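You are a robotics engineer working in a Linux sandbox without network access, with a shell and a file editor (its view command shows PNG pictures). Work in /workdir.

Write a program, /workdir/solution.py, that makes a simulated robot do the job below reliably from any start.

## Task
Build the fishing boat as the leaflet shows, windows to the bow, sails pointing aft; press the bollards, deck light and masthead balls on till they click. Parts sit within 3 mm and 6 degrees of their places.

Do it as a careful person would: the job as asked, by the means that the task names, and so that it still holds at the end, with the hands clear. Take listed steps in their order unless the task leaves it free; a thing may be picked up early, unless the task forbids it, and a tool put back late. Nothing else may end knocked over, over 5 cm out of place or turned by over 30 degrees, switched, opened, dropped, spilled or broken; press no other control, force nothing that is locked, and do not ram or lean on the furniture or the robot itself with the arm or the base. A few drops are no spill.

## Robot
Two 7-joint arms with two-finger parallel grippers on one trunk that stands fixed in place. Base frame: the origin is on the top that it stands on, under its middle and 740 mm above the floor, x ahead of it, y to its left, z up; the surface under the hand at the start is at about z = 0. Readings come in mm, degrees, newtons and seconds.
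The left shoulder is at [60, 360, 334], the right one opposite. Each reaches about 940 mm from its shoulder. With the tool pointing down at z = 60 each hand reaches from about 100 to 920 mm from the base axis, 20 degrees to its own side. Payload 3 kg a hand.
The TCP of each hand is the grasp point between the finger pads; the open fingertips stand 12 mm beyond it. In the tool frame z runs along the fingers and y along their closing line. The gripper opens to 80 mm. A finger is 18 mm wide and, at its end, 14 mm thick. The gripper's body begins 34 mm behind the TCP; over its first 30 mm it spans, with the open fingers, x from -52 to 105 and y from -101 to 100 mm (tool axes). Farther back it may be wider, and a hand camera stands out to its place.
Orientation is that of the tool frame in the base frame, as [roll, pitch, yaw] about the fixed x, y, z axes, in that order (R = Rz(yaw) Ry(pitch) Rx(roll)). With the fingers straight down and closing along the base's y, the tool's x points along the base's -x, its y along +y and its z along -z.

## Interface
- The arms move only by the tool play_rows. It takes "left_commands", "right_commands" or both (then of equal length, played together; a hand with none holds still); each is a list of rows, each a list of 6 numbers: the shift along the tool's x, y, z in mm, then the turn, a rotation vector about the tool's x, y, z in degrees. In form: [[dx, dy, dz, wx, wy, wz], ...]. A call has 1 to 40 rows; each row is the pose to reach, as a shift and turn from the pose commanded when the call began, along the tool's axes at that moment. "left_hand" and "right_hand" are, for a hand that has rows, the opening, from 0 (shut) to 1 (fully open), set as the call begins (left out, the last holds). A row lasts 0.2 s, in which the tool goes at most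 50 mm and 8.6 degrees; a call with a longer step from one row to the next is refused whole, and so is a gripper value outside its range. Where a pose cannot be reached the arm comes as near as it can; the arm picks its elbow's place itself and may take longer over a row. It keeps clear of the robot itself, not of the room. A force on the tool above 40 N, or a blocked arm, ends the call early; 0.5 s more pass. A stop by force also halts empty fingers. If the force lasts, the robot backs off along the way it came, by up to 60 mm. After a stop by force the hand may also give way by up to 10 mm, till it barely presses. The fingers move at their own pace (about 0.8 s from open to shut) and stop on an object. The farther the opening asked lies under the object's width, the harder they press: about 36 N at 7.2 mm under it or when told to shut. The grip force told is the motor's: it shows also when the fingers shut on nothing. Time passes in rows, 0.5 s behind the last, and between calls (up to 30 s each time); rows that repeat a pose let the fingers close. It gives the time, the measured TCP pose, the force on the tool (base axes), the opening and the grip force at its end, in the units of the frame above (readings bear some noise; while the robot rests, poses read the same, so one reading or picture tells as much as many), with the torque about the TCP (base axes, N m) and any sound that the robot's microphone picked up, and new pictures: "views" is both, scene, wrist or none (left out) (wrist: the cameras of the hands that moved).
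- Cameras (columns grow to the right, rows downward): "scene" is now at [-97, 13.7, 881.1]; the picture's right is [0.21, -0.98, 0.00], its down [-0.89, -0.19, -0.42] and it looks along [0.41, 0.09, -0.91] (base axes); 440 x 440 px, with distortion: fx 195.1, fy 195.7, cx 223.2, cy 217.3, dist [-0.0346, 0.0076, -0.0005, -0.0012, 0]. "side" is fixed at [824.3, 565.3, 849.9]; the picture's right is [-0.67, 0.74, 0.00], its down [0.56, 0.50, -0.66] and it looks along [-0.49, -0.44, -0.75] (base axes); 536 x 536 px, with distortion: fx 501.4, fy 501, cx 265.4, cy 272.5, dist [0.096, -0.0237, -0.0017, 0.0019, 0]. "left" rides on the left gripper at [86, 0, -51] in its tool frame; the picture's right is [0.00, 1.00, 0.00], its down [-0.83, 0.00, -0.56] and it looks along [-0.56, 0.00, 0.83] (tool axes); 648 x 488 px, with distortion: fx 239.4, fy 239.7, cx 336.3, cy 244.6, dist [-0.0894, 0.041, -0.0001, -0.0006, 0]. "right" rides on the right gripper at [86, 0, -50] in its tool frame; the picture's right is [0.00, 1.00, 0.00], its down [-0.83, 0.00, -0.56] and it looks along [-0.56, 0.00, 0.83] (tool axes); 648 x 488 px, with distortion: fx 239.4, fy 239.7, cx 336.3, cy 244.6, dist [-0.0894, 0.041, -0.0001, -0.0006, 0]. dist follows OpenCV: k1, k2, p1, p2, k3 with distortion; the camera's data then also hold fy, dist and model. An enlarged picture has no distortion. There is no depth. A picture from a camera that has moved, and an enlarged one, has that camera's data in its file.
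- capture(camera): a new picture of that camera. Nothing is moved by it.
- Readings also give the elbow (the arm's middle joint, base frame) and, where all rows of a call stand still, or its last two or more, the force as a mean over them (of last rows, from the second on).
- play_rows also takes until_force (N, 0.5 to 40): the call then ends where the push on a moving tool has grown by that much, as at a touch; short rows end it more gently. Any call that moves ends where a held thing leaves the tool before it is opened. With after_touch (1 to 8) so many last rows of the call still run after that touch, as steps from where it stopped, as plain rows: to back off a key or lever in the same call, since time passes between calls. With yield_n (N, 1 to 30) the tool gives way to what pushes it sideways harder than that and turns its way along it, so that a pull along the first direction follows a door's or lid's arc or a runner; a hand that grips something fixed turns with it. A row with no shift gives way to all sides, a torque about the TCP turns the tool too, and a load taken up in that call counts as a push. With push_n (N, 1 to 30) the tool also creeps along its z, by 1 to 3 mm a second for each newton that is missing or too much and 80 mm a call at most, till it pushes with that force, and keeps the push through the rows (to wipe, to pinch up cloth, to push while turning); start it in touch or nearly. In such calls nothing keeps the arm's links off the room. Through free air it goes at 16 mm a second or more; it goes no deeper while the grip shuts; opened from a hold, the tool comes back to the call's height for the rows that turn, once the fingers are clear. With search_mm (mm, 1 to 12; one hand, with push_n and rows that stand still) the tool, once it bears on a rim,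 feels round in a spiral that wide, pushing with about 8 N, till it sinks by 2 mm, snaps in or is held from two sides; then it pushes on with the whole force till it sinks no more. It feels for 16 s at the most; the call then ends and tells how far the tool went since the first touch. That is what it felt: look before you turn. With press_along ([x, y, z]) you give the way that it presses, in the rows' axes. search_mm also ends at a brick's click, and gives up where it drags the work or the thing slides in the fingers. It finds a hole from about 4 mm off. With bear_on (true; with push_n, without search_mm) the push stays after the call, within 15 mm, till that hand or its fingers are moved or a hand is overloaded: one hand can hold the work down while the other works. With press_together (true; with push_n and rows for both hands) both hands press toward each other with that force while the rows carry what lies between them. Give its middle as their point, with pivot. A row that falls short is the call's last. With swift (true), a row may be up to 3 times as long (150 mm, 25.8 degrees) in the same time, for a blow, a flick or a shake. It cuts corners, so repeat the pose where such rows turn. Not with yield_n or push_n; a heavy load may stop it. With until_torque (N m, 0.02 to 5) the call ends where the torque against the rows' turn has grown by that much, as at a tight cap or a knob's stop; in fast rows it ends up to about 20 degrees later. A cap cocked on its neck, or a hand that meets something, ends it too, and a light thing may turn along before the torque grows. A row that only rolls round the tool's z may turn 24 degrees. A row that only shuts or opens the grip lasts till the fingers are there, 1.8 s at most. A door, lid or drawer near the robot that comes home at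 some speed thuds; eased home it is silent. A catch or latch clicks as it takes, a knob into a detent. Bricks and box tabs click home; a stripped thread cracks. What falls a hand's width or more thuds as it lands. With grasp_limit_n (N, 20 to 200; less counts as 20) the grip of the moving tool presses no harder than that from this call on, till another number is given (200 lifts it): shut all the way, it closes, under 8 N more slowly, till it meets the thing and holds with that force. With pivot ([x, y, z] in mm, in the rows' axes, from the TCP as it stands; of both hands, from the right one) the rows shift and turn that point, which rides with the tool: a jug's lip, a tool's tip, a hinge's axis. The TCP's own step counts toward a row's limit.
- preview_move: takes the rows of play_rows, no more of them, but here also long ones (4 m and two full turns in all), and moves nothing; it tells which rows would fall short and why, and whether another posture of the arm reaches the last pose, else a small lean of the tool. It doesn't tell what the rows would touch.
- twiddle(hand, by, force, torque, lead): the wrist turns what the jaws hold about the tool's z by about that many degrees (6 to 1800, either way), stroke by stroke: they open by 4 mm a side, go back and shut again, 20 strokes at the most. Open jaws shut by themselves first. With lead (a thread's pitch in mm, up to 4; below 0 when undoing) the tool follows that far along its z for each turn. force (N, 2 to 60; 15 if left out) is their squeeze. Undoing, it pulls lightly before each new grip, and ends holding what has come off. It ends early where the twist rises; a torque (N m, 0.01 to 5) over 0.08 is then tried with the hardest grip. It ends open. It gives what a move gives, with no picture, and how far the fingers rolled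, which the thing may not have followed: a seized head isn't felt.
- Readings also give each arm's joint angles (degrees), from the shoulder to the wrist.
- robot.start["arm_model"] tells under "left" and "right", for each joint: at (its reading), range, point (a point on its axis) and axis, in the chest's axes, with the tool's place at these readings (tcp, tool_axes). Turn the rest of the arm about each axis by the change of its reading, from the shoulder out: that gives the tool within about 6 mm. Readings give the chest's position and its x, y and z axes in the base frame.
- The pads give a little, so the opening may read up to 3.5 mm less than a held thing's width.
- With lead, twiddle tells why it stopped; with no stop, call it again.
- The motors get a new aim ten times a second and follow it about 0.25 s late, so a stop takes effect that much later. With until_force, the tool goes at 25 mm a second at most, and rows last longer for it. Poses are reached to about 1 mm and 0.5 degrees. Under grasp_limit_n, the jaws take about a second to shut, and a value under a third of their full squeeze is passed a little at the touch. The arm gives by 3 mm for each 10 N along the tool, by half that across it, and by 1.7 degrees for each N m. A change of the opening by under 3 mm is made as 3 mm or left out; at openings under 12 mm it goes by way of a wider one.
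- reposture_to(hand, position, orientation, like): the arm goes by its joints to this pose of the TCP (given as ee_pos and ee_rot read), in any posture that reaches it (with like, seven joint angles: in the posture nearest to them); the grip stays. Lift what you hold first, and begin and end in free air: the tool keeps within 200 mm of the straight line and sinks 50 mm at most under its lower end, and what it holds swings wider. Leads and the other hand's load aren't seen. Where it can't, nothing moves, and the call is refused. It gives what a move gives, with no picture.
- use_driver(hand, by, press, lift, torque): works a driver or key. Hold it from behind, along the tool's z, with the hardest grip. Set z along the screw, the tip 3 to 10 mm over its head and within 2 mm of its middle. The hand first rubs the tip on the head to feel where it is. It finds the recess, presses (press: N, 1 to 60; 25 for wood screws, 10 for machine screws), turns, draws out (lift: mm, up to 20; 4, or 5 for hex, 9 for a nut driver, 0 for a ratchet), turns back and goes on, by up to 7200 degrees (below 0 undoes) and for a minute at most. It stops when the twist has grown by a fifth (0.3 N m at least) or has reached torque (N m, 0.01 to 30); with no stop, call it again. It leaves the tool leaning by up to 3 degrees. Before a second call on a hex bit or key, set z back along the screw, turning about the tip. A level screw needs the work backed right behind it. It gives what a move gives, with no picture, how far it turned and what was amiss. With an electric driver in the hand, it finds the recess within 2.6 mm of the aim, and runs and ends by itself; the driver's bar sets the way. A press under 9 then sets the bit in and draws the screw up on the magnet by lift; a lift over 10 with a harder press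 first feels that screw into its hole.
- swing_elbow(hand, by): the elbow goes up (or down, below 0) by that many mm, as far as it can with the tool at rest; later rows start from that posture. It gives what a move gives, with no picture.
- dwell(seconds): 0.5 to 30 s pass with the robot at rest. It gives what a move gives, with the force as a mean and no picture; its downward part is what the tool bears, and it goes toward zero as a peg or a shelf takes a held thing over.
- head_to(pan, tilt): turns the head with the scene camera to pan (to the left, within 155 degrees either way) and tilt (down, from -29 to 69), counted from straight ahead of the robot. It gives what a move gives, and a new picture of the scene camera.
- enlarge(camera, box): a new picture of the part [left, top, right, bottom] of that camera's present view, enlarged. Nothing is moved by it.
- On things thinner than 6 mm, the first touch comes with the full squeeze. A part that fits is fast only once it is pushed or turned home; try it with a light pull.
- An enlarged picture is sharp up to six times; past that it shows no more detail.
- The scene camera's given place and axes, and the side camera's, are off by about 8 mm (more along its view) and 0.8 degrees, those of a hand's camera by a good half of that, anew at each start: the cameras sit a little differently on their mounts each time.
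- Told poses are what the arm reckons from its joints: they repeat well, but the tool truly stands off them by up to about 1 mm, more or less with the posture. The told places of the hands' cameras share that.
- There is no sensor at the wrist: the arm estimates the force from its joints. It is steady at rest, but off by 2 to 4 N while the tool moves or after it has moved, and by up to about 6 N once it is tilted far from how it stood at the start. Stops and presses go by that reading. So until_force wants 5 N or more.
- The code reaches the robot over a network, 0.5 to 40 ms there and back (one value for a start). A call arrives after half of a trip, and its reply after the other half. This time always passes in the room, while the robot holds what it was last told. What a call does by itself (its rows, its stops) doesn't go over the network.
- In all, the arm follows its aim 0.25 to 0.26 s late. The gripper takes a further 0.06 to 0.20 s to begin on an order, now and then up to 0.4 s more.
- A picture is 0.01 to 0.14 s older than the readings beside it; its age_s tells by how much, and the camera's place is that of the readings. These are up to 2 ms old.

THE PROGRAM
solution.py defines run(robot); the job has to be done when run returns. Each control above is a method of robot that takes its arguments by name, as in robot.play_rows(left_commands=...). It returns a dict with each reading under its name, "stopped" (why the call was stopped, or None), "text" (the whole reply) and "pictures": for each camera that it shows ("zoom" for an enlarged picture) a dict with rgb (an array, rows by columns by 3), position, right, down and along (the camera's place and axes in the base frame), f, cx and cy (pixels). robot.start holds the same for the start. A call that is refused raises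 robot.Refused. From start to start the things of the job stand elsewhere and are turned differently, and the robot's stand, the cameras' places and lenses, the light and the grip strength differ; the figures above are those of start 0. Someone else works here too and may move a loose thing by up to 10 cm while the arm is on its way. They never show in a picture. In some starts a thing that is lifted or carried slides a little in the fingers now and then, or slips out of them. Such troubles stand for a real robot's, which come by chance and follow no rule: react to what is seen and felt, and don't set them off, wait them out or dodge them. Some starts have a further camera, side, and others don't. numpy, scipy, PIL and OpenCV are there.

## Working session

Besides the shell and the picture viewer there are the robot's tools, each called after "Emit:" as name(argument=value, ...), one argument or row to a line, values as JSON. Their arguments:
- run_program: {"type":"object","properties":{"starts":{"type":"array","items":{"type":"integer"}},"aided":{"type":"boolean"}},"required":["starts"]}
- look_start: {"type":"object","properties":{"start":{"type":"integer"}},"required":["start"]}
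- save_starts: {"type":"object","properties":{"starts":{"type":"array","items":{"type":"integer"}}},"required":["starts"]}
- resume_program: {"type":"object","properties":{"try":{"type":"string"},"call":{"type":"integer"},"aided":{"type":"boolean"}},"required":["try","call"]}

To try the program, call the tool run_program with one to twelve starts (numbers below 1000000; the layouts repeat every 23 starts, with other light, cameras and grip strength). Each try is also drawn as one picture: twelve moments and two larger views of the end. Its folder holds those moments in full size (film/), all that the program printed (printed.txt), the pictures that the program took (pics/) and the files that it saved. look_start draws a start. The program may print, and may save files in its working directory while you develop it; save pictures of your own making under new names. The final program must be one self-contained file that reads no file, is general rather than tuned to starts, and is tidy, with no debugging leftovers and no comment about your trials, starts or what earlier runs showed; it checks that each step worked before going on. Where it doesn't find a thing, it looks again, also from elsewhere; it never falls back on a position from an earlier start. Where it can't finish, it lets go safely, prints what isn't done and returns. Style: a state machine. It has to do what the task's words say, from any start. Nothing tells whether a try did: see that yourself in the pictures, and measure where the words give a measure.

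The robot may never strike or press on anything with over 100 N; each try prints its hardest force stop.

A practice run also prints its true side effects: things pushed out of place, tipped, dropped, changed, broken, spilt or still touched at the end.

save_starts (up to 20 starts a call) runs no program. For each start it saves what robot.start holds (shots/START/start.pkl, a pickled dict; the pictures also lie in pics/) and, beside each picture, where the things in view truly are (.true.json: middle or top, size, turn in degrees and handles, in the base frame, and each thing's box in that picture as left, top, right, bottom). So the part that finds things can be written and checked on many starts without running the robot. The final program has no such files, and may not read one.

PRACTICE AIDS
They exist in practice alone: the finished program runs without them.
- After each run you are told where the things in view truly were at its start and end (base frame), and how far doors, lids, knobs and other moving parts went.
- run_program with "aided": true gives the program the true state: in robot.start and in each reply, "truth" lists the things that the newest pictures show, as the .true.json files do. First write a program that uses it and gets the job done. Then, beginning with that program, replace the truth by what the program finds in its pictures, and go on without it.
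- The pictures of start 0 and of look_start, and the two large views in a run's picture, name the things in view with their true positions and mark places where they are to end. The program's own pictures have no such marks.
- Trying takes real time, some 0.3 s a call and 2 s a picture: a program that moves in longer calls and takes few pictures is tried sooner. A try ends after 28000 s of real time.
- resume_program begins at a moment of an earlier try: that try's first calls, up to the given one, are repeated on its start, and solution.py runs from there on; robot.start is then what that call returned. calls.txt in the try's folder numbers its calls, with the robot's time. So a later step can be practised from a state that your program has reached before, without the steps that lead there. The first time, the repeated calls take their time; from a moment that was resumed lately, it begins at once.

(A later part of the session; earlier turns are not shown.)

```bash
cd /workdir && cat src/g_plan.py
```

```text
# ---------------------------------------------------------------- choosing hand, grip and postures

APPROACH = 75.0         # a hand comes straight down on a part from this high, and goes up again
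HOVER = 25.0            # a held part waits this high over its peg
HAND_ROOM = 8.0         # what a hand likes to have round it among things
LEEWAY = 2.5            # how much of its margin it gives up where there is no other way
PICK_PLAY, RELEASE_PLAY = 12.0, 7.0     # how much wider than the part the fingers open
PAD_MIDDLE = frame([0, 0, 4])
TILTS = (0, 15, -15, 28, -28, 40, -40, 50, -50, 62, -62, 75, 90)
DETOUR = 15.0           # the cost of having to take a part a second time
HULL_SLIDE = 40.0       # how far the hull is moved where it shuts a part in
RIM_OPENING = 68.0      # the fingers' opening round the rim of its hold
ROUGH_LEAN = 0.35       # in a cramped place, a tilted hand comes down aslant
# A way to take a part: the tool's pose in the base frame, in the part's axes, and there once the fingers have shut.
PICK = np.dtype([("cost", float), ("tool", float, (4, 4)), ("stance", float, (4, 4)), ("grip", float, (4, 4)),
                 ("width", float), ("opening", float), ("lean", float), ("sound", bool)])


@dataclass
class Reach:
    """A tool pose that an arm can take, with the posture from which it comes straight down to it."""

    arm: Arm
    cost: float
    index: int
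    pose: np.ndarray
    posture: np.ndarray


@dataclass
class Targets:
    """Poses in which a part may be let go, with their costs and the heights of the ways down to them."""

    poses: np.ndarray
    costs: np.ndarray
    heights: np.ndarray
    aside: bool = False     # they are on the table, not on the boat

    def raised(self, by):
        return Targets(raised(self.poses, by), self.costs, self.heights, self.aside)


@dataclass
class Transfer:
    """How to take a part from where it is to a target."""

    part: Thing
    targets: Targets
    cost: float
    hold: np.void           # a PICK
    pick: Reach
    place: Reach
    idle: np.ndarray        # the other arm's posture meanwhile


def likenesses(kind):
    """The turns that leave a part looking the same."""
    return np.array([frame(yaw=yaw) for yaw in np.arange(0, 360, kind.period or 15)])


def aligned(kind, pose, like):
    """The pose, turned about its own z as near to `like` as leaves the part looking the same."""
    turn = inverse(pose) @ like
    yaw = math.degrees(math.atan2(turn[1, 0] - turn[0, 1], turn[0, 0] + turn[1, 1]))
    return pose @ frame(yaw=kind.period * round(yaw / kind.period) if kind.period else yaw)


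def slant(poses):
    """How far from straight down the fingers point."""
    return np.degrees(np.arccos(np.clip(-poses[..., 2, 2], -1, 1)))


def awkwardness(arm, q):
    tight = np.maximum(25 - np.minimum(q - arm.low, arm.high - q), 0)
    return (np.sum(tight ** 2, -1) / 200 + np.maximum(60 - q[..., 3], 0) / 6
            + np.abs(q[..., 2]) / 45 + np.abs(q[..., 4]) / 70 + 3 * (np.abs(q[..., 4]) > 90))


def pad_overlaps(grips, reach, heights):
    """Along how many mm of a side's height the pads bear within `reach` of its middle; the grips are in its axes."""
    overlaps = []
    for inwards in (-3, 0, 3) if reach else (0,):
        along = np.clip(grips[:, 0, 3:] + inwards, -reach, reach)
        points = np.stack(np.broadcast_arrays(along, 0, np.arange(*heights, 0.5)), -1) - grips[:, None, :3, 3]
        x, _, z = np.moveaxis(points @ grips[:, :3, :3], -1, 0)
        overlaps.append(0.5 * np.sum((np.abs(x) < 8) & (z > -4.5) & (z < 10.5), 1))
    return np.max(overlaps, 0)


def level_sides(part):
    """The sides across which the fingers can close level: (the part's like pose, side, the tool's yaw)."""
    found, sides = {}, part.kind.sides + part.kind.edgewise * (part.parent is None)
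    for turn, side, flip in itertools.product(likenesses(part.kind), sides, (0, 180)):
        x, y, z = (part.pose @ turn @ side.axes)[:3, 1]
        yaw = math.degrees(math.atan2(-x, y)) + flip
        if abs(z) < 0.15:
            found.setdefault(round(yaw / 5) % 72, (part.pose @ turn, side, yaw))
    return list(found.values())


def picks(kind, like, side, yaw, options, rough=False):
    """The picks by one side of a part, raised where the hand would meet what the part rests on.

    options: rows of (tilt, height, offset, roll, skew, shift). With the last three, the fingers push the part into
    line as they shut. A rough pick may pinch a round part a little off its middle.
    """
    axes, width, length, heights = side.axes, side.width, side.length, side.heights
    tilt, height, offset, roll, skew, shift = options.T
    none = np.zeros(len(options))
    aims = nudges(np.c_[carry(like @ axes, np.c_[offset, none, height]), none, none, none + yaw])
    tilted = frame(rotation=FINGERS_DOWN) @ nudges(np.outer(tilt, np.eye(6)[4])) @ inverse(PAD_MIDDLE)
    askew = nudges(np.outer(skew, np.eye(6)[5])) @ nudges(np.c_[none, shift, none, roll, none, none])
    opening = width + PICK_PLAY + 2 * np.abs(shift) + np.hypot(roll, skew) * (0.15 + width / 200)
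    found = np.zeros(len(options), PICK)
    found["width"], found["opening"] = width, np.minimum(opening, 80)
    bottoms = hand_centres(aims @ askew @ tilted, found["opening"])[..., 2] - HAND["radius"] - HAND["room"]
    aims = raised(aims, np.maximum(carry(like, kind.shape.corners)[:, 2].min() + 0.6 - bottoms.min(1), 0))
    found["tool"] = aims @ askew @ tilted
    found["stance"], found["grip"] = inverse(like) @ found["tool"], inverse(like) @ aims @ tilted
    higher_pad = raised(aims, (width / 2 + np.abs(shift)) * np.abs(np.radians(roll))) @ tilted
    overlap, pinch = (pad_overlaps(inverse(like @ axes) @ higher_pad, max(length / 2 - 2, reach), heights)
                      for reach in (0, 0.15 * width * rough))
    flaw = np.maximum(side.bite - np.maximum(overlap, pinch), 0) + np.maximum(opening - 84, 0)
    found["sound"], found["lean"] = flaw == 0, ROUGH_LEAN * rough
    unusual = 0.3 * (axes[1, 1] < 1) if length else 5 * np.sqrt(1 - axes[1, 1])
    spinning = 0 if length else np.maximum(np.abs(skew) - 15, 0)        # a round part may spin out of line instead
    found["cost"] = (np.abs(tilt) / 7 + np.abs(height - np.clip(side.holds[0], *heights)) / 7 + unusual
                     + np.abs(offset) / (3 + length / 6) + np.maximum(9 - overlap, 0) / 1.5 + 10 * flaw
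                     + np.hypot(roll, skew) / 6 + np.abs(shift) / 6 + spinning / 2)
    return found


def crowding(room, enough=HAND_ROOM):
    """What a lack of room costs."""
    return 0.4 * (enough - room) + 4 * np.maximum(-room, 0)


class Planner:
    """Finds reaches and transfers that keep clear of the world."""

    def __init__(self, world):
        self.world = world

    def rests(self, arm):
        """Postures with the hand drawn up out of the way, the best first."""
        q = np.array([(turn, lean, 0, 105, 0, 75 - lean, -45) for turn in (0, -40, 25, -80, 50)
                      for lean in (-45, -25, -5)], float)
        bulk = arm.bulk[arm.bulk["link"] > 1]
        return q[self.world.room(arm.centres(q, bulk), bulk) > TRAVEL_ROOM - 1]

    def idles(self, arm):
        """A few such postures for the other arm."""
        return self.rests(self.world.other(arm))[::3]

    def parking(self, arm, idle):
        """What it costs to bring the other arm into the posture `idle`."""
        return np.abs(idle - self.world.postures[self.world.other(arm)]).max() / 100

    def hand_room(self, poses, heights, openings, skip=(), enough=HAND_ROOM, lean=0.0):
        """The least room that a hand has as it comes down to each tool pose; it may end right over something."""
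        heights, openings = (np.broadcast_to(value, len(poses)) for value in (heights, openings))
        room = np.full(len(poses), enough)
        for share in np.linspace(0, 1, 1 + math.ceil(heights.max(initial=0) / 15)):
            alive = np.flatnonzero(room > -LEEWAY)
            centres = hand_centres(raised(poses[alive], share * heights[alive], lean), openings[alive])
            found = self.world.room(centres, HAND, skip, enough)
            counts = (found < 0) | (share > 0) | (heights[alive] == 0)
            room[alive] = np.where(counts, np.minimum(room[alive], found), enough)
        return room

    def hand_costs(self, poses, heights, openings, skip=(), enough=HAND_ROOM):
        """For each tool pose, what the hand's lack of room costs; infinite if it can't come down to it."""
        room = self.hand_room(poses, heights, openings, skip, enough)
        return np.where(room >= 0, crowding(room, enough), np.inf)

    def reach(self, arm, poses, costs, heights, skip=(), idle=None, near=None, limit=np.inf, lean=0.0):
        """The cheapest of the tool poses to which the arm can come straight down from those heights."""
        heights = np.broadcast_to(heights, len(poses))
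        usable = np.flatnonzero(costs < limit)
        index, q = arm.postures(poses[usable])
        index = usable[index]
        near = self.world.postures[arm] if near is None else near
        cost = costs[index] + awkwardness(arm, q) + np.abs(q - near).max(1) / 120
        order = np.flatnonzero((cost < limit) & (arm.slack(q) > 5))
        order = order[np.argsort(cost[order])]
        order = np.r_[order[:24], order[24::1 + len(order) // 600]]
        for some in np.split(order, range(24, len(order), 150)) if len(order) else ():
            at, room = q[some], self.world.arm_room(arm, q[some], arm.bulk, skip, idle)
            for share in np.linspace(0, 1, 1 + math.ceil(heights.max() / 30))[1:]:
                some, at, room = some[room > -LEEWAY], at[room > -LEEWAY], room[room > -LEEWAY]
                if len(some):
                    ahead = arm.follow(at, raised(poses[index[some]], share * heights[index[some]], lean))
                    smooth = (np.abs(ahead - at).max(1) < 16) & (arm.slack(ahead) > 4)
                    at = np.where(smooth[:, None], ahead, at)
                    room = np.minimum(room, np.where(smooth, self.world.arm_room(arm, at, arm.bulk, skip, idle), -99))
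            total = np.where((room > -LEEWAY) & self.world.untried(arm, at, 20),
                             cost[some] + 0.4 * crowding(room, TRAVEL_ROOM), np.inf)
            if np.isfinite(total).any():
                best = total.argmin()
                return Reach(arm, total[best], index[some[best]], poses[index[some[best]]], at[best])
        return None

    def viewpoint(self, arm, point, distance, slants=(10, 25, 40), skip=(), side=None, idle=None):
        """A reach from which the hand's camera has the point in free view; `side` is the way to look from."""
        sight = CAMERA_MOUNT[:3, 3] + distance * CAMERA_MOUNT[:3, :3] @ unit([0, -0.1, 1])
        options = grid(np.array(slants, float), np.arange(0.0, 360, 20))
        poses = np.array([tool_pose(point, yaw, 28 - aslant) @ frame(-sight) for aslant, yaw in options])
        eyes = (poses @ CAMERA_MOUNT)[:, :3, 3]
        costs = np.abs(options[:, 0] - slants[0]) / 15 + 2.5 * self.hand_costs(poses, 0, 80, enough=TRAVEL_ROOM)
        if side is not None:
            costs += 4 * (1 - unit((eyes - point)[:, :2]) @ unit(side))
        screens = self.world.screens(skip)
        costs += [10 * screened(eye, np.array([point], float), screens, 6)[0] for eye in eyes]
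        return self.reach(arm, poses, costs, 0, idle=idle)

    def prod(self, arm, part, idle):
        """A reach that puts the shut fingertips on top of a part."""
        top = carry(part.pose, part.shape.high * UP) + 3 * UP
        options = grid([0.0, 10.0, -10.0], np.arange(0.0, 360, 15))
        poses = np.array([tool_pose(top, yaw, tilt) @ frame([0, 0, -FINGERTIP]) for tilt, yaw in options])
        costs = np.abs(options[:, 0]) / 4 + self.hand_costs(poses, APPROACH, 0, [part])
        return self.reach(arm, poses, costs, APPROACH, [part], idle)

    def rim_grip(self, arm, idle):
        """A reach that puts the fingers round the rim of the hull's hold."""
        options = grid(span(24, 8), [0.0, 180.0])
        poses = self.world.hull.pose @ [tool_pose([HOLD + x, 0, DECK + FINGERTIP + 2], yaw) for x, yaw in options]
        costs = np.abs(options[:, 0] + 16) / 16 + self.hand_costs(poses, APPROACH, RIM_OPENING)
        return self.reach(arm, poses, costs, APPROACH, idle=idle)

    def seats(self, step):
        """The targets on the boat for a step. A sail may first go on its mast turned, to be taken anew from there."""
        turns = likenesses(step.kind)
        detours = np.zeros(len(turns))
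        if step.kind.swivels and self.world.parts[step].parent is not self.world.hull:
            turns, detours = [frame(yaw=yaw) for yaw in (0, 50, -50, 100, -100, 150, -150)], [0, *[DETOUR] * 6]
        early = np.repeat(np.array(step.early, float), len(turns))
        poses = np.tile(self.world.hull.pose @ frame(step.seat) @ turns, (len(step.early), 1, 1))
        return Targets(raised(poses, early), early / 12 + np.tile(detours, len(step.early)),
                       np.maximum(step.slide + HOVER - early, 50))

    def free_spots(self, part, bare):
        """The targets on the table, out of the bare points, that leave the most room to take the part again."""
        world = self.world
        bare = bare[world.on_table(bare, 90) & (bare[:, 0] > 120)]
        away = np.linalg.norm(bare[:, :2] - part.pose[:2, 3], axis=1)
        low = world.clearance(bare + 10 * UP, part.shape.radius + 50, [part]) - part.shape.radius
        worth = low + 0.5 * world.clearance(bare + 100 * UP, 150, [part]) - away / 30
        for arm in world.arms:
            worth -= np.maximum(np.abs(np.linalg.norm((bare - arm.shoulder)[:, :2], axis=1) - 500) - 200, 0) / 8
        worth[(low < 12) | (away < 30)] = -np.inf
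        rests = [rest @ turn for rest, _ in part.kind.rests if lean_of(rest) < 112
                 for turn in (np.eye(4), frame(yaw=180))[:1 + (lean_of(rest) > 45 and part.kind.period < 360)]]
        poses, costs, most = [], [], worth.max(initial=-np.inf)
        while np.isfinite(worth).any() and len(costs) < 5 * 12 * len(rests):
            spot = bare[worth.argmax()]
            for rest, yaw in itertools.product(rests, range(0, 360, 30)):
                poses.append(frame(spot, yaw) @ rest)
                costs.append((most - worth.max()) / 5 + lean_of(rest) / 8)
            worth[np.linalg.norm(bare - spot, axis=1) < 110] = -np.inf
        return Targets(np.reshape(poses, (-1, 4, 4)), np.array(costs), np.full(len(costs), APPROACH), aside=True)

    def placing(self, arm, part, hold, targets, idle=None, near=None, limit=np.inf):
        """The best reach that puts the held part on one of the targets."""
        poses = targets.poses @ hold["grip"]
        costs = np.where((slant(poses) > 95) | (np.abs(poses[:, 2, 1]) > 0.3), np.inf, targets.costs)
        some = costs < limit
        costs[some] += self.hand_costs(poses[some], targets.heights[some], hold["width"] + RELEASE_PLAY, [part])
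        some = costs < limit
        costs[some] += np.where(self.hand_room(poses[some], 0, hold["width"], [part]) < -0.5, np.inf, 0)
        return self.reach(arm, poses, costs, targets.heights, [part], idle, near, limit)

    def lift(self, part):
        """How far a part has to be lifted to come free."""
        fitted = [step for step, own in self.world.parts.items() if own is part and part.parent is self.world.hull]
        return max([APPROACH, *(step.slide + HOVER for step in fitted)])

    def square_picks(self, part):
        """The picks that hold a part squarely, in groups of one grip."""
        found = np.concatenate([
            picks(part.kind, like, side, yaw, grid(TILTS, side.holds, span(0.3 * side.length - 4, 8), [0], [0], [0]))
            for like, side, yaw in level_sides(part)] or [np.zeros(0, PICK)])
        found = found[found["sound"]]
        found["cost"] += self.hand_costs(found["tool"], self.lift(part), found["opening"])
        found = found[np.isfinite(found["cost"])]
        grips = np.unique(found["grip"].round(1) + 0.0, axis=0, return_inverse=True)[1].ravel()
        return [found[grips == k] for k in np.unique(grips)]

    def rough_picks(self, part):
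        """Picks that are good enough to set a part aside, in groups; they are bred from random ones."""
        random, found = np.random.default_rng(0), [np.zeros(0, PICK)]
        sides = level_sides(part)
        for like, side, yaw in sides:
            length, (low, high) = side.length, side.heights
            bounds = np.array([(-36, low - 5, -length / 2 - 9, -16, -42, -28),
                               (66, high + 8, length / 2 + 9, 16, 42, 28)])
            parents = max(12, 200 // len(sides))
            options = random.uniform(*bounds, (30 * parents, 6))
            options[:, 3:] *= random.random((len(options), 3)) < 0.5
            for scatter in 0.08 * 0.8 ** np.arange(7):
                tried = picks(part.kind, like, side, yaw, options, rough=True)
                room = self.hand_room(tried["tool"], APPROACH, tried["opening"], lean=ROUGH_LEAN)
                tried["cost"] += crowding(room)
                found.append(tried[tried["sound"] & (room > -LEEWAY)])
                options = np.repeat(options[np.argsort(tried["cost"])[:parents]], 10, 0)
                change = random.normal(0, scatter, options.shape) * (random.random(options.shape) < 0.5)
                options = np.clip(options + change * np.ptp(bounds, axis=0), *bounds)
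        found = np.concatenate(found)
        found = found[np.argsort(found["cost"])]
        found = found[np.sort(np.unique(np.round(7 * found["tool"][:, :3, :3]) + 0.0, axis=0, return_index=True)[1])]
        return [found[k:k + 30] for k in range(0, len(found), 30)]

    def transfer(self, part, targets, groups=None):
        """The cheapest way to bring the part to one of the targets, or None."""
        best = None
        groups = sorted(self.square_picks(part) if groups is None else groups, key=lambda group: group["cost"].min())
        rests = {arm: self.idles(arm) for arm in self.world.arms}
        for choice, group, arm in itertools.product(range(4), groups, self.world.arms):
            if choice >= len(rests[arm]) or (choice and best and best.cost < 16):
                continue
            idle = rests[arm][choice]
            base = 2 * choice + self.parking(arm, idle)
            spare = (best.cost if best else np.inf) - base
            if spare < group["cost"].min() + 2:
                continue
            pick = self.reach(arm, group["tool"], group["cost"], self.lift(part), [part], idle, limit=spare - 1,
                              lean=group["lean"][0])
            if pick:
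                hold = group[pick.index].copy()
                place = self.placing(arm, part, hold, targets, idle, pick.posture, spare - pick.cost)
                if place and pick.cost + place.cost < spare:
                    best = Transfer(part, targets, base + pick.cost + place.cost, hold, pick, place, idle)
        return best

    def fitting(self, step):
        """The cheapest transfer that puts a step's part on the boat, in its place or fit to be set straight."""
        part, targets, hull = self.world.parts[step], self.seats(step), self.world.hull
        while True:
            transfer = self.transfer(part, targets)
            if transfer is None or targets.costs[transfer.place.index] < DETOUR:
                return transfer
            turned = targets.poses[transfer.place.index]
            with self.world.supposing({part: (turned, hull)}):
                if self.fitting(step):
                    return transfer
            targets.costs[targets.poses[:, :3, 0] @ turned[:3, 0] > 0.99] = np.inf

    def ahead(self, todo, step):
        """The world as it will be when that step's turn has come."""
        hull = self.world.hull
        return self.world.supposing({self.world.parts[earlier]: (hull.pose @ frame(earlier.seat), hull)
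                                     for earlier in todo[:todo.index(step)]})

    def staging(self, todo, step, bare):
        """A transfer that sets a step's part down where it can be taken to its seat when its turn comes."""
        part = self.world.parts[step]
        groups, targets = self.rough_picks(part), self.free_spots(part, bare)
        for _ in range(8):
            transfer = self.transfer(part, targets, groups)
            if transfer is None:
                return None
            rest = targets.poses[transfer.place.index]
            with self.ahead(todo, step), self.world.supposing({part: (rest, None)}):
                if self.fitting(step):
                    return transfer
            near = np.linalg.norm(targets.poses[:, :3, 3] - rest[:3, 3], axis=1) < 60
            alike = np.abs(targets.poses[:, :3, :3] - rest[:3, :3])[..., 2 * (not part.kind.period)].max(1) < 0.7
            targets.costs[near] += np.where(alike[near], np.inf, 2)
        return None

    def cost_aside(self, part, bare):
        transfer = self.transfer(part, self.free_spots(part, bare), self.rough_picks(part))
        return transfer.cost if transfer else np.inf

    def boxed_in(self, todo, step, bare):
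        """Whether a step's part will be out of the hands' reach, or much harder to take, when its turn comes."""
        part = self.world.parts[step]
        with self.ahead(todo, step):
            if self.fitting(step):
                return False
            later = self.cost_aside(part, bare)
        return later == np.inf or self.cost_aside(part, bare) < later - 3

    def hull_slide(self, part, bare):
        """The shift of the hull that frees a part, if no hand could take it even with the other parts gone; or None."""
        world, hull = self.world, self.world.hull
        skin = carry(hull.pose, HULL.shape.surface(8))
        shifts = [shift for shift in circle(HULL_SLIDE, 0, count=12)
                  if world.clearance(skin + shift, 10, world.riders(hull)).min() > 8]
        shifts.sort(key=lambda shift: -np.linalg.norm(skin + shift - part.pose[:3, 3], axis=1).min())

        def cost(shift):
            with world.supposing({hull: (shifted(hull.pose, shift), None)}):
                return self.cost_aside(part, bare)

        with world.supposing({other: (frame(-1000 * UP), None) for other in world.parts.values() if other is not part}):
            costs = [cost(shift) for shift in shifts[:5]] if cost(np.zeros(3)) == np.inf else []
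        return shifts[np.argmin(costs)] if min(costs, default=np.inf) < np.inf else None
```

```bash
cd /workdir && cat src/i_scout.py
```

```text
# ---------------------------------------------------------------- finding things

ON_TABLE = (3, 3, 0, 0, 0, 4)       # how freely a fit may move a thing that rests on the table
SPOT_HEIGHT = 12.0                  # how high over its floor the middle of an unknown part is taken to be
RAKE = 1.4                          # about how many degrees a mast leans aft under its sail


@dataclass
class Sighting:
    """A pose found in a picture, with how well the colours (cover) and the edges (share) agree."""

    kind: Kind
    pose: np.ndarray
    cover: float
    share: float

    @property
    def score(self):
        return self.cover + self.share

    @property
    def credible(self):
        return self.cover > 0.4 and self.share > 0.3 and self.score > 0.95


def settle(view, kind, matches, tries=3):
    """Fits the edges for the best few colour matches that differ in their turn; the best Sighting."""
    sightings, taken = [], []
    for cover, pose in matches:
        if cover < max(0.25, matches[0][0] - 0.2) or len(taken) == tries:
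            break
        if all(np.linalg.norm(spin_of(inverse(other) @ pose)) > 25 for other in taken):
            taken.append(pose)
            upright_round = not kind.period and lean_of(pose) % 180 < 1
            spread = np.multiply(ON_TABLE, [1, 1, 1, 1, 1, not upright_round])
            pose, share = refine([view], kind.shape, pose, spread, about=kind.shape.middle)
            sightings.append(Sighting(kind, pose, cover, share))
    return max(sightings, key=lambda sighting: sighting.score, default=Sighting(kind, matches[0][1], 0.0, 0.0))


def ringed(view, sighting):
    """How much of what the picture shows close round a sighting is bare table."""
    shape, middle = sighting.kind.shape, carry(sighting.pose, sighting.kind.shape.middle)
    rim = view.ground(view.project(carry(sighting.pose, shape.corners)), middle[2]) - middle
    ways = circle(1, 0, count=48)
    ring = middle + ways * ((rim @ ways.T).max(0)[:, None] + 3)
    ring = ring[view.shows(ring, view.screens, 3)]
    return (view.sample(view.mask("table"), ring).sum() + 1) / (len(ring) + 2)


def coverage(views, kind, pose):
    """How much of what the pictures would show of a part in that pose has its colours."""
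    points, coloured = carry(pose, kind.shape.surface(2.5)), []
    for view in views:
        coloured += list(view.sample(view.mask(*kind.colours), points[view.shows(points, view.screens, 0.5)]))
    return sum(coloured) / (len(coloured) + 5)


def facing(views, kind, pose):
    """Above 0 where the pictures show a part's tokens as in that pose, below 0 where they show it end for end."""
    vote, ways = 0.0, ((pose, 1), (kind.flipped(pose), -1))
    for view, (middle, normal), (placed, way) in itertools.product(views, kind.tokens, ways):
        points = carry(placed, middle + np.cross(normal, grid(*[(-1.3, 1.3)] * 3)))
        frontal = max(unit(view.eye - points[0]) @ placed[:3, :3] @ normal - 0.15, 0)
        walled = view.sample(view.mask(kind.colours[0]), points)
        vote += way * frontal * np.mean(view.shows(points, view.screens, 1) * (1 - 2 * walled))
    return vote


def faced(views, part, pose):
    """The pose, turned end for end if the part's tokens say so; in doubt, the way that it was known to stand."""
    if not part.kind.flip:
        return pose
    ends = 2 * (part.kind.flip == UPENDED)
    known = 0 if part.pose is None else 0.1 * round(pose[:3, ends] @ part.pose[:3, ends])
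    return part.kind.flipped(pose) if facing(views, part.kind, pose) + known < 0 else pose


def leaning(view, kind, pose):
    """How a mast or a sail, which stands about at that pose, leans in its play."""
    turns = grid(span(2, 1), span(2, 1), span(4 * kind.swivels, 2))
    shifts = grid(span(2.5, 0.5), span(2.5, 0.5), [0.0])
    away = np.hypot(np.linalg.norm(turns * [1, 1, 0.4], axis=1)[:, None], np.linalg.norm(shifts, axis=1))
    poses = [pose @ frame(rotation=spin(turn)) for turn in turns]
    return search(view, kind.shape, poses, shifts, 1 / (1 + 0.03 * away))


def examine(view, kind, point, reach, rests, floor=0.0):
    """The best Sighting of a part that lies on that floor in one of the rests, its middle seen about at the point."""
    best, pixel = None, view.project(point)
    for rest, period in rests:
        at = [*view.ground(pixel, floor + carry(rest, kind.shape.middle)[2])[:2], floor]
        poses = [frame(at, yaw) @ rest for yaw in np.arange(0, period or 1, 6 if kind.shape.radius < 55 else 3)]
        sighting = settle(view, kind, sweep(view, kind.shape, kind.colours, poses, reach), 4)
        if best is None or sighting.score > best.score + 0.12:
            best = sighting
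        if best.score > 1.7:
            break
    return best


class Scout:
    """Keeps the world up to date from the cameras' pictures."""

    def __init__(self, robot, world):
        self.robot, self.world = robot, world
        self.axes = np.arange(-100.0, 900, 10), np.arange(-850.0, 850, 10)
        self.cells = grid(*self.axes, [0.0])
        self.seen = np.zeros(len(self.cells), bool)     # cells of the table that a camera has had in free view
        self.bare = np.zeros(len(self.cells), bool)     # those that showed the table's own colour
        self.searched = np.zeros(len(self.cells), bool)     # those that a hand's camera has seen from near by
        self.strangers = []                             # spots that were looked at closely and are no part
        self.tumbled = set()                            # the kinds of parts that may lie any way up
        self.lost = set()                               # the steps whose parts have gone missing
        self.head_correction = np.eye(4)

    def balanced(self, view, green=TABLE_GREEN):
        """Balances a wide picture by the table in it."""
        some = self.cells[::7][self.world.on_table(self.cells[::7], 80)]
        some = some[view.shows(some, self.world.screens(), 10)]
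        return view.balance(np.median(view.sample(view.rgb, some), 0) if len(some) > 25 else green)

    def head_view(self, picture):
        view = View(picture, self.head_correction)
        view.robot = [self.world.beads(arm) for arm in self.world.arms]
        return self.balanced(view)

    def head_zoom(self):
        """The table as the head sees it, enlarged."""
        whole = View(self.robot.start["pictures"]["scene"])
        (near, right), (far, left) = self.world.table
        pixels = whole.project(grid([near + 100, far], [right - 40, left + 40], [0.0]))
        size = whole.size * min(1, np.max(np.ptp(pixels, axis=0) / whole.size))
        corner = np.clip((pixels.min(0) + pixels.max(0) - size) / 2, 0, whole.size - size)
        box = np.r_[corner, corner + size].round().astype(int).tolist()
        return self.head_view(self.robot.enlarge(camera="scene", box=box)["pictures"]["zoom"])

    def measure_table(self, view, reach):
        """Moves the table's far, left and right edges to where its colour ends, if that shows in the picture."""
        table, screens = self.world.table, self.world.screens()
        for corner, axis in ((1, 0), (1, 1), (0, 1)):
            across = table[corner, axis] + (2 * corner - 1) * span(reach, 2)
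            along = np.arange(table[0, 1 - axis] + 100, table[1, 1 - axis] - 30, 15)
            points = grid(along, across, [0.0])[:, [1 - axis, axis, 2]].reshape(len(along), -1, 3)
            green = view.sample(view.mask("table"), points) & view.frames(points, 3)
            green = ndimage.binary_opening(green, np.ones((1, 10)))
            last = len(across) - 1 - green[:, ::-1].argmax(1)
            lines = np.flatnonzero(last < len(across) - 5)
            lines = lines[view.shows(points[lines, last[lines] + 4], screens, 6)]
            ends = across[last[lines]]
            alike = np.abs(ends[:, None] - ends) < 7
            if len(ends) and alike.sum(1).max() >= 7:
                table[corner, axis] = np.median(ends[alike[alike.sum(1).argmax()]])

    def find_furniture(self, view):
        """Finds the hull, the leaflet and the rack anywhere on the table; tells whether all three were there."""
        world = self.world
        middle = np.r_[world.table.mean(0), 0]
        for thing, yaws in ((world.hull, span(177, 6)), (world.leaflet, span(40, 4)), (world.rack, span(177, 6))):
            known = [other for other in (world.hull, world.leaflet) if other.pose is not None and other is not thing]
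            view.screens = [(other.shape, other.pose) for other in known + world.fixtures]
            at, allowed = middle, None if thing is world.leaflet else world.on_table
            for reach in (500, 40):
                poses = [frame(at, yaw) for yaw in yaws]
                matches = sweep(view, thing.shape, thing.kind.colours, poses, reach, allowed)
                at = matches[0][1][:3, 3]
            cover, pose = matches[0]
            pose = search(view, thing.shape, [pose @ frame(yaw=yaw) for yaw in span(5, 1)],
                          grid(span(16, 2), span(16, 2), [0.0]))
            sighting = settle(view, thing.kind, [(cover, pose), *matches])
            if not sighting.credible:
                return False
            thing.put(sighting.pose)
            thing.evidence = 0.0
        world.rack.put(max((world.rack.pose @ frame(yaw=yaw) for yaw in (0, 180)), key=self.rack_likeness(view)))
        return True

    def rack_likeness(self, view):
        """A measure of how well the rack, with what it holds, agrees with the picture in a given pose."""
        riders = self.world.riders(self.world.rack)

        def likeness(pose):
            on_rack = [np.eye(4), *(rider.local for rider in riders[1:])]
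            return fit([(view, rider.shape) for rider in riders],
                       lambda x: [inverse(view.pose) @ pose @ nudge(x) @ local for local in on_rack],
                       (3, 3, 1e-3, 1e-3, 1e-3, 2), (3, 2))[1]

        return likeness

    def realign(self, view, hull):
        """Takes the hull's pose as a hand's camera has measured it, and corrects the head's findings by that."""
        error = (hull[:3, 3] - self.world.hull.pose[:3, 3]) * [1, 1, 0]
        view.pose = shifted(view.pose, error)
        self.head_correction = inverse(view.told) @ view.pose
        self.world.hull.put(hull)
        self.world.table += error[:2]
        for thing in (self.world.rack, self.world.leaflet):
            thing.put(shifted(thing.pose, error))

    def track(self, view, thing):
        """Measures one of the large things anew. None: too little of it is in view; else whether it was there."""
        view.screens = self.world.screens([thing])
        points = carry(thing.pose, Sight(view, thing.shape, inverse(view.pose) @ thing.pose).points)
        if len(points) < 100 or np.linalg.eigvalsh(np.cov(points[:, :2].T))[0] < 18 ** 2:
            return None
        before = refine([view], thing.shape, thing.pose, np.zeros(6), (2,))[1]
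        pose = search(view, thing.shape, [thing.pose @ frame(yaw=yaw) for yaw in span(2, 1)],
                      grid(span(14, 2), span(14, 2), [0.0]))
        pose, share = refine([view], thing.shape, pose, ON_TABLE, (4, 3, 2))
        evidence = share * len(points)
        seen = view.project(carry(pose @ inverse(thing.pose), points)) - view.project(points)
        moved = share > max(0.45, before + 0.1) and (before < 0.4 or np.abs(seen).max(1).mean() > 2.5)
        if moved and (evidence > 0.8 * thing.evidence or (share > 0.65 and evidence > 250)):
            thing.put(pose)
            thing.evidence = evidence
        thing.evidence = max(thing.evidence, before * len(points))
        return max(share, before) > 0.3

    def note_bare(self, view):
        """Notes which cells the picture shows bare; returns those that it shows from well above."""
        rays = self.cells - view.eye
        shown = np.flatnonzero(np.linalg.norm(rays[:, :2], axis=1) < -1.2 * rays[:, 2])
        shown = shown[view.shows(self.cells[shown], self.world.screens(self.world.clutter), 6)]
        self.seen[shown] = True
        self.bare[shown] |= view.sample(view.mask("table"), self.cells[shown])
        return shown

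    def next_target(self, hints):
        """The point of the table that is most worth a look, or None once all of it has been searched.

        hints: (point, how far round it a missing part may well be).
        """
        world = self.world
        left = np.flatnonzero(~self.searched & world.on_table(self.cells, 20) & (self.cells[:, 0] > 0))
        laden = [*world.riders(world.hull), *world.riders(world.rack)] if self.missing() else []
        left = left[~screened(4000 * UP, self.cells[left], world.screens(laden), 8)]
        if not len(left):
            return None
        worth = np.zeros(len(self.cells))
        for point, reach in hints:
            away = np.linalg.norm(self.cells[left] - point * [1, 1, 0], axis=1)
            worth[left] += reach ** -2 / (1 + (away / reach) ** 4)
        worth *= np.where(self.bare, 1, 5)
        worth = ndimage.gaussian_filter(worth.reshape(len(self.axes[0]), -1), 7).ravel()
        target = self.cells[left[worth[left].argmax()]]
        self.searched |= np.linalg.norm(self.cells - target, axis=1) < 45
        return target

    def start_over(self):
        """Forgets where it has looked."""
        self.searched[:] = False
        self.strangers = []

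    def map_clutter(self):
        """Takes what covers the table and is nothing known for an obstacle, and trusts the rest to be free."""
        world = self.world
        covered = np.flatnonzero(self.seen & ~self.bare & world.on_table(self.cells, 15))
        covered = covered[~screened(4000 * UP, self.cells[covered], world.screens(world.clutter), 22)]
        image = np.isin(np.arange(len(self.cells)), covered).reshape(len(self.axes[0]), -1)
        labels, count = ndimage.label(ndimage.binary_opening(image, np.ones((3, 3))))
        world.clutter = []
        for label in range(1, count + 1):
            points = (self.cells[labels.ravel() == label, None, :2] + grid([-8, 8], [-8, 8])).reshape(-1, 2)
            outline = cv2.convexHull(points.astype(np.float32))[:, 0]
            world.clutter.append(fixture([prism(outline, 0, min(110.0, 1.5 * np.ptp(points, axis=0).max()))]))
        world.unknown = 0.0

    def loose(self, hand=None):
        """The parts that are not on the rack, on the boat or in that hand."""
        return [part for part in self.world.parts.values()
                if part.parent is None and (hand is None or part is not hand.load)]

    def missing(self):
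        """The steps whose parts have been lost and not found again."""
        return [step for step in STEPS if step in self.lost and self.world.parts[step].pose is None]

    def forget_moved(self, view, hand):
        """Forgets the place of a loose part where the picture shows the bare table instead."""
        for part in self.loose(hand):
            if part.pose is not None and np.linalg.norm(part.pose[:3, 3] - view.eye) < 450:
< truncated lines 282-314 >
...opening(view.mask(step.kind.colours[0]), np.ones((4, 4)))[::2, ::2]
            found += self.patches(view, coloured, floor, lambda points, under=thing: screened(
                4000 * UP, points - (SPOT_HEIGHT + 4) * UP, [(under.shape, under.pose)], -2))
        return found

    def rests(self, kind):
        """The ways in which a loose part of that kind may lie."""
        if kind in self.tumbled or STANDS not in kind.ways:
            return kind.rests
        return kind.rests[:1 + kind.ways.index(STANDS)]

    def identify(self, hand, point, radius):
        """Looks closely at a spot, and notes the part that lies there; tells whether there was one."""
        view, floor = hand.look(point, 1.1 * radius + 12), round(point[2] - SPOT_HEIGHT)
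        view.screens = self.world.screens([*self.loose(hand), *self.world.clutter])
        around = point + grid(span(radius + 2, 1), span(radius + 2, 1), [0.0])
        around = around[view.shows(around, self.world.screens(self.world.clutter))]
        kinds = [step.kind for step in self.missing()] if floor else [part.kind for part in self.loose(hand)]
        sightings = [examine(view, kind, point, 6 + max(0.4 * kind.shape.radius, radius - 0.7 * kind.shape.radius),
                             self.rests(kind), floor)
                     for kind in dict.fromkeys(kinds) if view.sample(view.mask(kind.colours[0]), around).sum() > 25]
        best = max(sightings, key=lambda sighting: sighting.score, default=None)
        if best is None or not best.credible or (best.share < 0.45 if floor else ringed(view, best) < 0.6):
            return False
        if best.kind is MAST and best.share < 0.6:      # one long edge will match almost anything
            return False

        def doubt(part):
            """It is the part known to lie there, else a missing one, else the nearest, which has been moved."""
            return 12 if part.pose is None else gap(part.pose, best.pose)

        part = min((part for part in self.loose(hand) if part.kind is best.kind), key=doubt)
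        if doubt(part) < 140:
            part.put(faced([view], part, best.pose))
        return doubt(part) < 140

    def look_at_pegs(self, hand, wide):
        """Looks whether a lost part has dropped on to its peg on the rack or on the boat."""
        world = self.world
        for step in self.missing():
            part, homes = world.parts[step], [(world.hull.pose @ frame(step.seat), world.hull)]
            for home, parent in homes + ([(world.rack.pose @ frame(step.racked), world.rack)] if step.racked else []):
                top = carry(home, [part.shape.high * UP])
                if part.pose is None and np.linalg.norm(top - wide.eye) < 450 and wide.shows(top, margin=15)[0]:
                    part.put(home, parent)
                    sighting = self.measure_fitted([self.close_view(hand, part, 30)], step, home)
                    if sighting.cover < 0.25 or sighting.share < 0.5:
                        part.local = part.parent = None

    def wide(self, hand):
        view = self.balanced(hand.look(), hand.green)
        hand.green = view.green
        return view

    def scan(self, hand, view=None):
        """Takes in what a hand's camera shows; tells whether the hull and the rack still stand where they stood."""
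        world = self.world
        view = view or self.wide(hand)
        steady = [self.track(view, thing) for thing in (world.hull, world.rack, world.leaflet)]
        if False in steady[:2]:
            return False
        self.measure_table(view, 40)
        self.forget_moved(view, hand)
        self.look_at_pegs(hand, view)
        tried = list(self.strangers)
        spots = self.spots(view)
        while spots:
            point, radius = spots.pop(0)
            if all(np.linalg.norm(point - other) + abs(radius - size) > 8 + size / 4 for other, size in tried):
                tried.append((point, radius))
                if not self.identify(hand, point, radius):
                    self.strangers.append((point, radius))
                elif radius > 20:
                    spots = self.spots(view)
        shown = self.note_bare(view)
        self.searched[shown] |= self.bare[shown]
        return True

    def close_view(self, hand, part, margin=8.0):
        """An enlarged picture of a part, with everything else as screens."""
        view = hand.look(carry(part.pose, part.shape.corners), margin)
        view.screens = self.world.screens([part, *self.world.clutter])
        return view

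    def find_again(self, hand, part):
        """Measures a part from close by; returns the view, or None, forgetting its place, if it isn't there."""
        view = self.close_view(hand, part, 16)
        if part.parent is None:
            lowest = carry(part.pose, part.shape.corners)[:, 2].min()
            rests = sorted(self.rests(part.kind), key=lambda rest: rest[0][2, :3] @ part.pose[2, :3] < 0.7)
            sighting = examine(view, part.kind, carry(part.pose, part.shape.middle), 12, rests,
                               min((0.0, RACK_TOP, DECK), key=lambda floor: abs(floor - lowest)))
            pose, found = faced([view], part, sighting.pose), sighting.credible
        else:
            yaws = span(24 if part.kind.period else 0, 3)
            pose = search(view, part.shape, [part.pose @ frame(yaw=yaw) for yaw in yaws],
                          grid(span(4, 0.5), span(4, 0.5), [0.0]), 1 / (1 + 0.01 * np.sqrt(np.abs(yaws))[:, None]))
            pose, share = refine([view], part.shape, pose, (1, 1, 0.3, 1, 1, 3 if part.kind.period else 0))
            found = share > 0.35
        if not found:
            part.local = part.parent = None
            return None
        part.put(pose, part.parent)
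        return view

    @staticmethod
    def triangulate(views, part, pose):
        """A part's pose, height included, from views at several distances; None if the last shows it gone."""
        turn = 3 if part.kind.period or lean_of(pose) > 45 else 0
        lean = 0.05 if part.parent is None else 1.0
        pose, _ = refine(views, part.shape, pose, (1.5, 1.5, 1, lean, lean, turn), (8, 5, 3, 2, 2), part.shape.middle)
        hidden = len(Sight(views[-1], part.shape, inverse(views[-1].pose) @ pose).points) < 30
        share = refine(views[-1:], part.shape, pose, (0.7, 0.7, 0.7, 0, 0, 0), (8, 4, 2))[1]
        return pose if hidden or share > 0.25 else None

    def measure_grip(self, hand, pressed=False):
        """Looks at the held part, since it may have sagged or swung between the pads, or been pressed up.

        A small part that has slid towards the camera looks much as if it had sagged, which is far likelier.
        """
        view, part = self.close_view(hand, hand.load), hand.load
        shape, before = part.shape, part.pose
        pads = view.tool @ PAD_MIDDLE
        level = unit(np.cross(pads[:3, 1], UP))
        pads[:3, :3] = np.c_[level, pads[:3, 1], np.cross(level, pads[:3, 1])]
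        size, lever = min(shape.radius / 40, 1) ** 2, max(0.4, shape.radius / 45)
        swings, twists = span(20 * size, 1 / lever), span(15 * part.kind.swivels, 1.5)
        slides = grid(span(8 * size, 0.5), [0], span(5, 0.5) + (4.5 if pressed else -3))
        turns = np.r_[lever * swings / size, 0.3 * twists]
        odds = 1 / (1 + 0.04 * np.hypot(np.hypot(slides[:, 0] / size, 0.5 * slides[:, 2]), turns[:, None]))
        poses = [*(pads @ frame(rotation=spin([0, swing, 0])) @ inverse(pads) @ before for swing in swings),
                 *(before @ frame(yaw=twist) for twist in twists)]
        spread = (0.4 * size, 0.5, 0.4, 0.5 * size, size, 2 if part.kind.swivels else 0.5 if part.kind.period else 0.01)
        fits, moved = [], search(view, shape, poses, slides @ pads[:3, :3].T, odds)
        for pose, widths in (before, (4, 3, 2)), (moved, (6, 4, 3, 2)):
            x, share = fit([(view, shape)], lambda y: [inverse(view.pose) @ pads @ nudge(y) @ inverse(pads) @ pose],
                           spread, widths)
            fits.append((pads @ nudge(x) @ inverse(pads) @ pose, share))
        pose, share = fits[1] if fits[1][1] > max(fits[0][1] + 0.08, 0.4) else fits[0]
        hand.grip = inverse(pose) @ view.tool
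        hand.stand(view.tool)

    def measure_seat(self, hand, step, wide):
        """The pose in which the held part will sit, from the hull or from the part that is to carry it."""
        world = self.world
        view = hand.look(carry(world.hull.pose, np.add(step.seat, step.slide * UP)), 0.6 * step.kind.shape.radius + 20)
        wide.screens = view.screens = world.screens([world.hull])
        hull, _ = refine([wide], HULL.shape, world.hull.pose, (2, 2, 1, 0.1, 0.1, 1), (3, 2, 2), step.seat)
        shifts = grid(span(5, 0.5), span(5, 0.5), [0.0])
        hull = search(view, HULL.shape, [hull], shifts, 1 / (1 + 0.05 * np.linalg.norm(shifts, axis=1)))
        world.hull.put(refine([view], HULL.shape, hull, (0.3, 0.3, 0, 0, 0, 0), (4, 3, 2))[0])
        if step.on:
            carrier = world.parts[step.on]
            carrier.local = frame(step.on.seat, yaw_of(carrier.local))
            if step.kind is BALL:
                self.measure_lean(view, step.on)
            wide.screens = view.screens = world.screens([carrier])
            spread = (0.5, 0.5, 0.3, 0.1, 0.1, 2) if carrier.kind.period else (0.2, 0.2, 0.1, 0.7, 0.7, 0)
            carrier.put(refine([wide, view], carrier.shape, carrier.pose, spread, (10, 7, 5, 3, 2, 2))[0], world.hull)
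        return world.seat(step)

    def measure_lean(self, view, mast):
        """Finds how far its sail's weight has pulled a mast aft, in the play of the socket."""
        world, rigging = self.world, next(step for step in STEPS if step.on is mast and step.racked)
        bottom, canvas = rigging.seat[2] - mast.seat[2], world.parts[rigging]
        shape = rigged_mast_shape(bottom, bottom + canvas.shape.high[2])
        view.screens = world.screens([world.parts[mast], canvas])
        leans = grid(span(2.25, 0.75), span(2.25, 0.75), [0.0])
        poses = [world.hull.pose @ frame(mast.seat, rotation=spin(lean - [0, RAKE, 0])) for lean in leans]
        pose = search(view, shape, poses, grid(span(0.8, 0.4), span(0.8, 0.4), [0.0]),
                      1 / (1 + 0.04 * np.linalg.norm(leans, axis=1, keepdims=True)))
        pose, _ = refine([view], shape, pose, (0.3, 0.3, 0.1, 0.5, 0.5, 0), (5, 3, 2))
        world.parts[mast].put(pose, world.hull)
        canvas.put(pose @ frame(bottom * UP, yaw_of(canvas.local)), world.hull)

    def measure_fitted(self, views, step, seat):
        """Fits a part to the pictures: in that seat, unless it clearly stands proud, turned or tipped."""
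        part, kind, shape = self.world.parts[step], step.kind, step.kind.shape
        seat = aligned(kind, seat, part.pose)
        yaws, heights = span(180 if kind.period == 360 else 0, 3), np.arange(0, min(step.slide, 25) + 2, 0.5)
        odds = 1 / (1 + np.hypot(0.01 * heights, np.minimum(0.004 * np.abs(yaws), 0.05)[:, None]))
        turned = [seat @ frame(yaw=yaw) @ frame(rotation=spin([0, -RAKE * kind.swivels, 0])) for yaw in yaws]
        poses = [search(views[-1], shape, turned, np.zeros((1, 3)), odds[:, :1]) if kind.swivels else seat,
                 search(views[-1], shape, turned, np.outer(heights, UP), odds)]
        if step.racked:
            poses = [leaning(views[-1], kind, pose) for pose in poses]
        for axis in () if kind.pegged else circle(1, 0, count=4):
            tipped = [frame(rotation=spin(axis * lean)) for lean in range(7, 21, 2)]
            tipped = [seat @ shifted(pose, -carry(pose, shape.corners)[:, 2].min() * UP) for pose in tipped]
            poses.append(search(views[-1], shape, tipped, np.outer(span(4, 0.5), seat[:3, :3] @ np.cross(axis, UP))))
        sightings = []
        for pose in [part.pose] * (len(views) - 1) + poses:
            pose, _ = refine(views, shape, pose, (0.4, 0.4, 0.5, 0.4, 0.4, 2 if kind.period else 0))
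            shares = [refine([view], shape, pose, (0.4, 0.4, 0.2, 0, 0, 0), (4, 2))[1] for view in views]
            shown = [len(Sight(view, shape, inverse(view.pose) @ pose).points) + 1e-3 for view in views]
            sightings.append(Sighting(kind, pose, coverage(views, kind, pose), np.average(shares, weights=shown)))
        best = sightings[np.argmax([sighting.score + 0.15 * (k < len(views)) for k, sighting in enumerate(sightings)])]
        part.put(faced(views, part, best.pose), part.parent)
        return best


def calibrate(hand, hull, hull_views, finger_views):
    """Finds how the hand's camera truly sits, from pictures of the hull and of the open fingers.

    Returns the hull's pose, or None if the pictures don't agree.
    """
    seen = []
    for view in hull_views:
        pose = search(view, HULL.shape, [hull @ frame(yaw=yaw) for yaw in span(3, 1)],
                      grid(span(36, 2), span(36, 2), span(12, 6)))
        seen.append(inverse(view.pose) @ refine([view], HULL.shape, pose, (5, 5, 5, 1, 1, 2))[0])
    start = hull_views[0].pose @ seen[0]
    start = frame(start[:3, 3] * [1, 1, 0], yaw_of(start))
    hull_pairs = [(view, HULL.shape) for view in hull_views]
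    finger_pairs = [(view, FINGER) for view in finger_views for _ in range(2)]

    def hulls(x):
        return [inverse(view.told @ nudge(x)) @ start @ nudge(x[6:]) for view in hull_views]

    def fingers(x):
        return [inverse(hand.mount @ nudge(x)) @ frame(x[12:15]) @ pose
                for pose in finger_poses(80 + x[15])] * len(finger_views)

    def misses(x, tips=()):
        corners = HULL.shape.corners[::25]
        return np.concatenate([x / spread,
                               *((carry(a, corners) - carry(b, corners)).ravel() for a, b in zip(hulls(x), seen)),
                               *(300 * (unit(finger[:3, 3]) - unit(tip)) for finger, tip in zip(fingers(x), tips))])

    spread = np.array([6, 6, 6, 1, 1, 1, 10, 10, 0.7, 0.1, 0.1, 3, 0.35, 0.35, 0.35, 0.4])
    x = least_squares(misses, np.zeros(len(spread)), loss="soft_l1").x
    tips = []
    for (view, _), finger in zip(finger_pairs, fingers(x)):
        view.robot = []
        shifts = grid(span(10, 0.4), span(10, 0.4), [0.0]) @ view.pose[:3, :3].T
        tips.append(carry(inverse(view.pose), search(view, FINGER, [view.pose @ finger], shifts)[:3, 3]))
    x = least_squares(misses, x, loss="soft_l1", args=(tips,)).x
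    x, _ = fit(hull_pairs + finger_pairs, lambda y: hulls(y) + fingers(y), spread, (6, 5, 4, 3, 2, 2), x)
    checks = [*zip(hull_pairs, hulls(x)), *zip(finger_pairs, fingers(x))]
    shares = [fit([pair], lambda _, pose=pose: [pose], [1.0], (2,))[1] for pair, pose in checks]
    if min(min(shares[:len(hull_pairs)]), np.median(shares[len(hull_pairs):])) < 0.4:
        return None
    hand.correction, hand.mount = nudge(x), frame(-x[12:15]) @ hand.mount
    pose = start @ nudge(x[6:])
    return frame(pose[:3, 3] * [1, 1, 0], yaw_of(pose))
```

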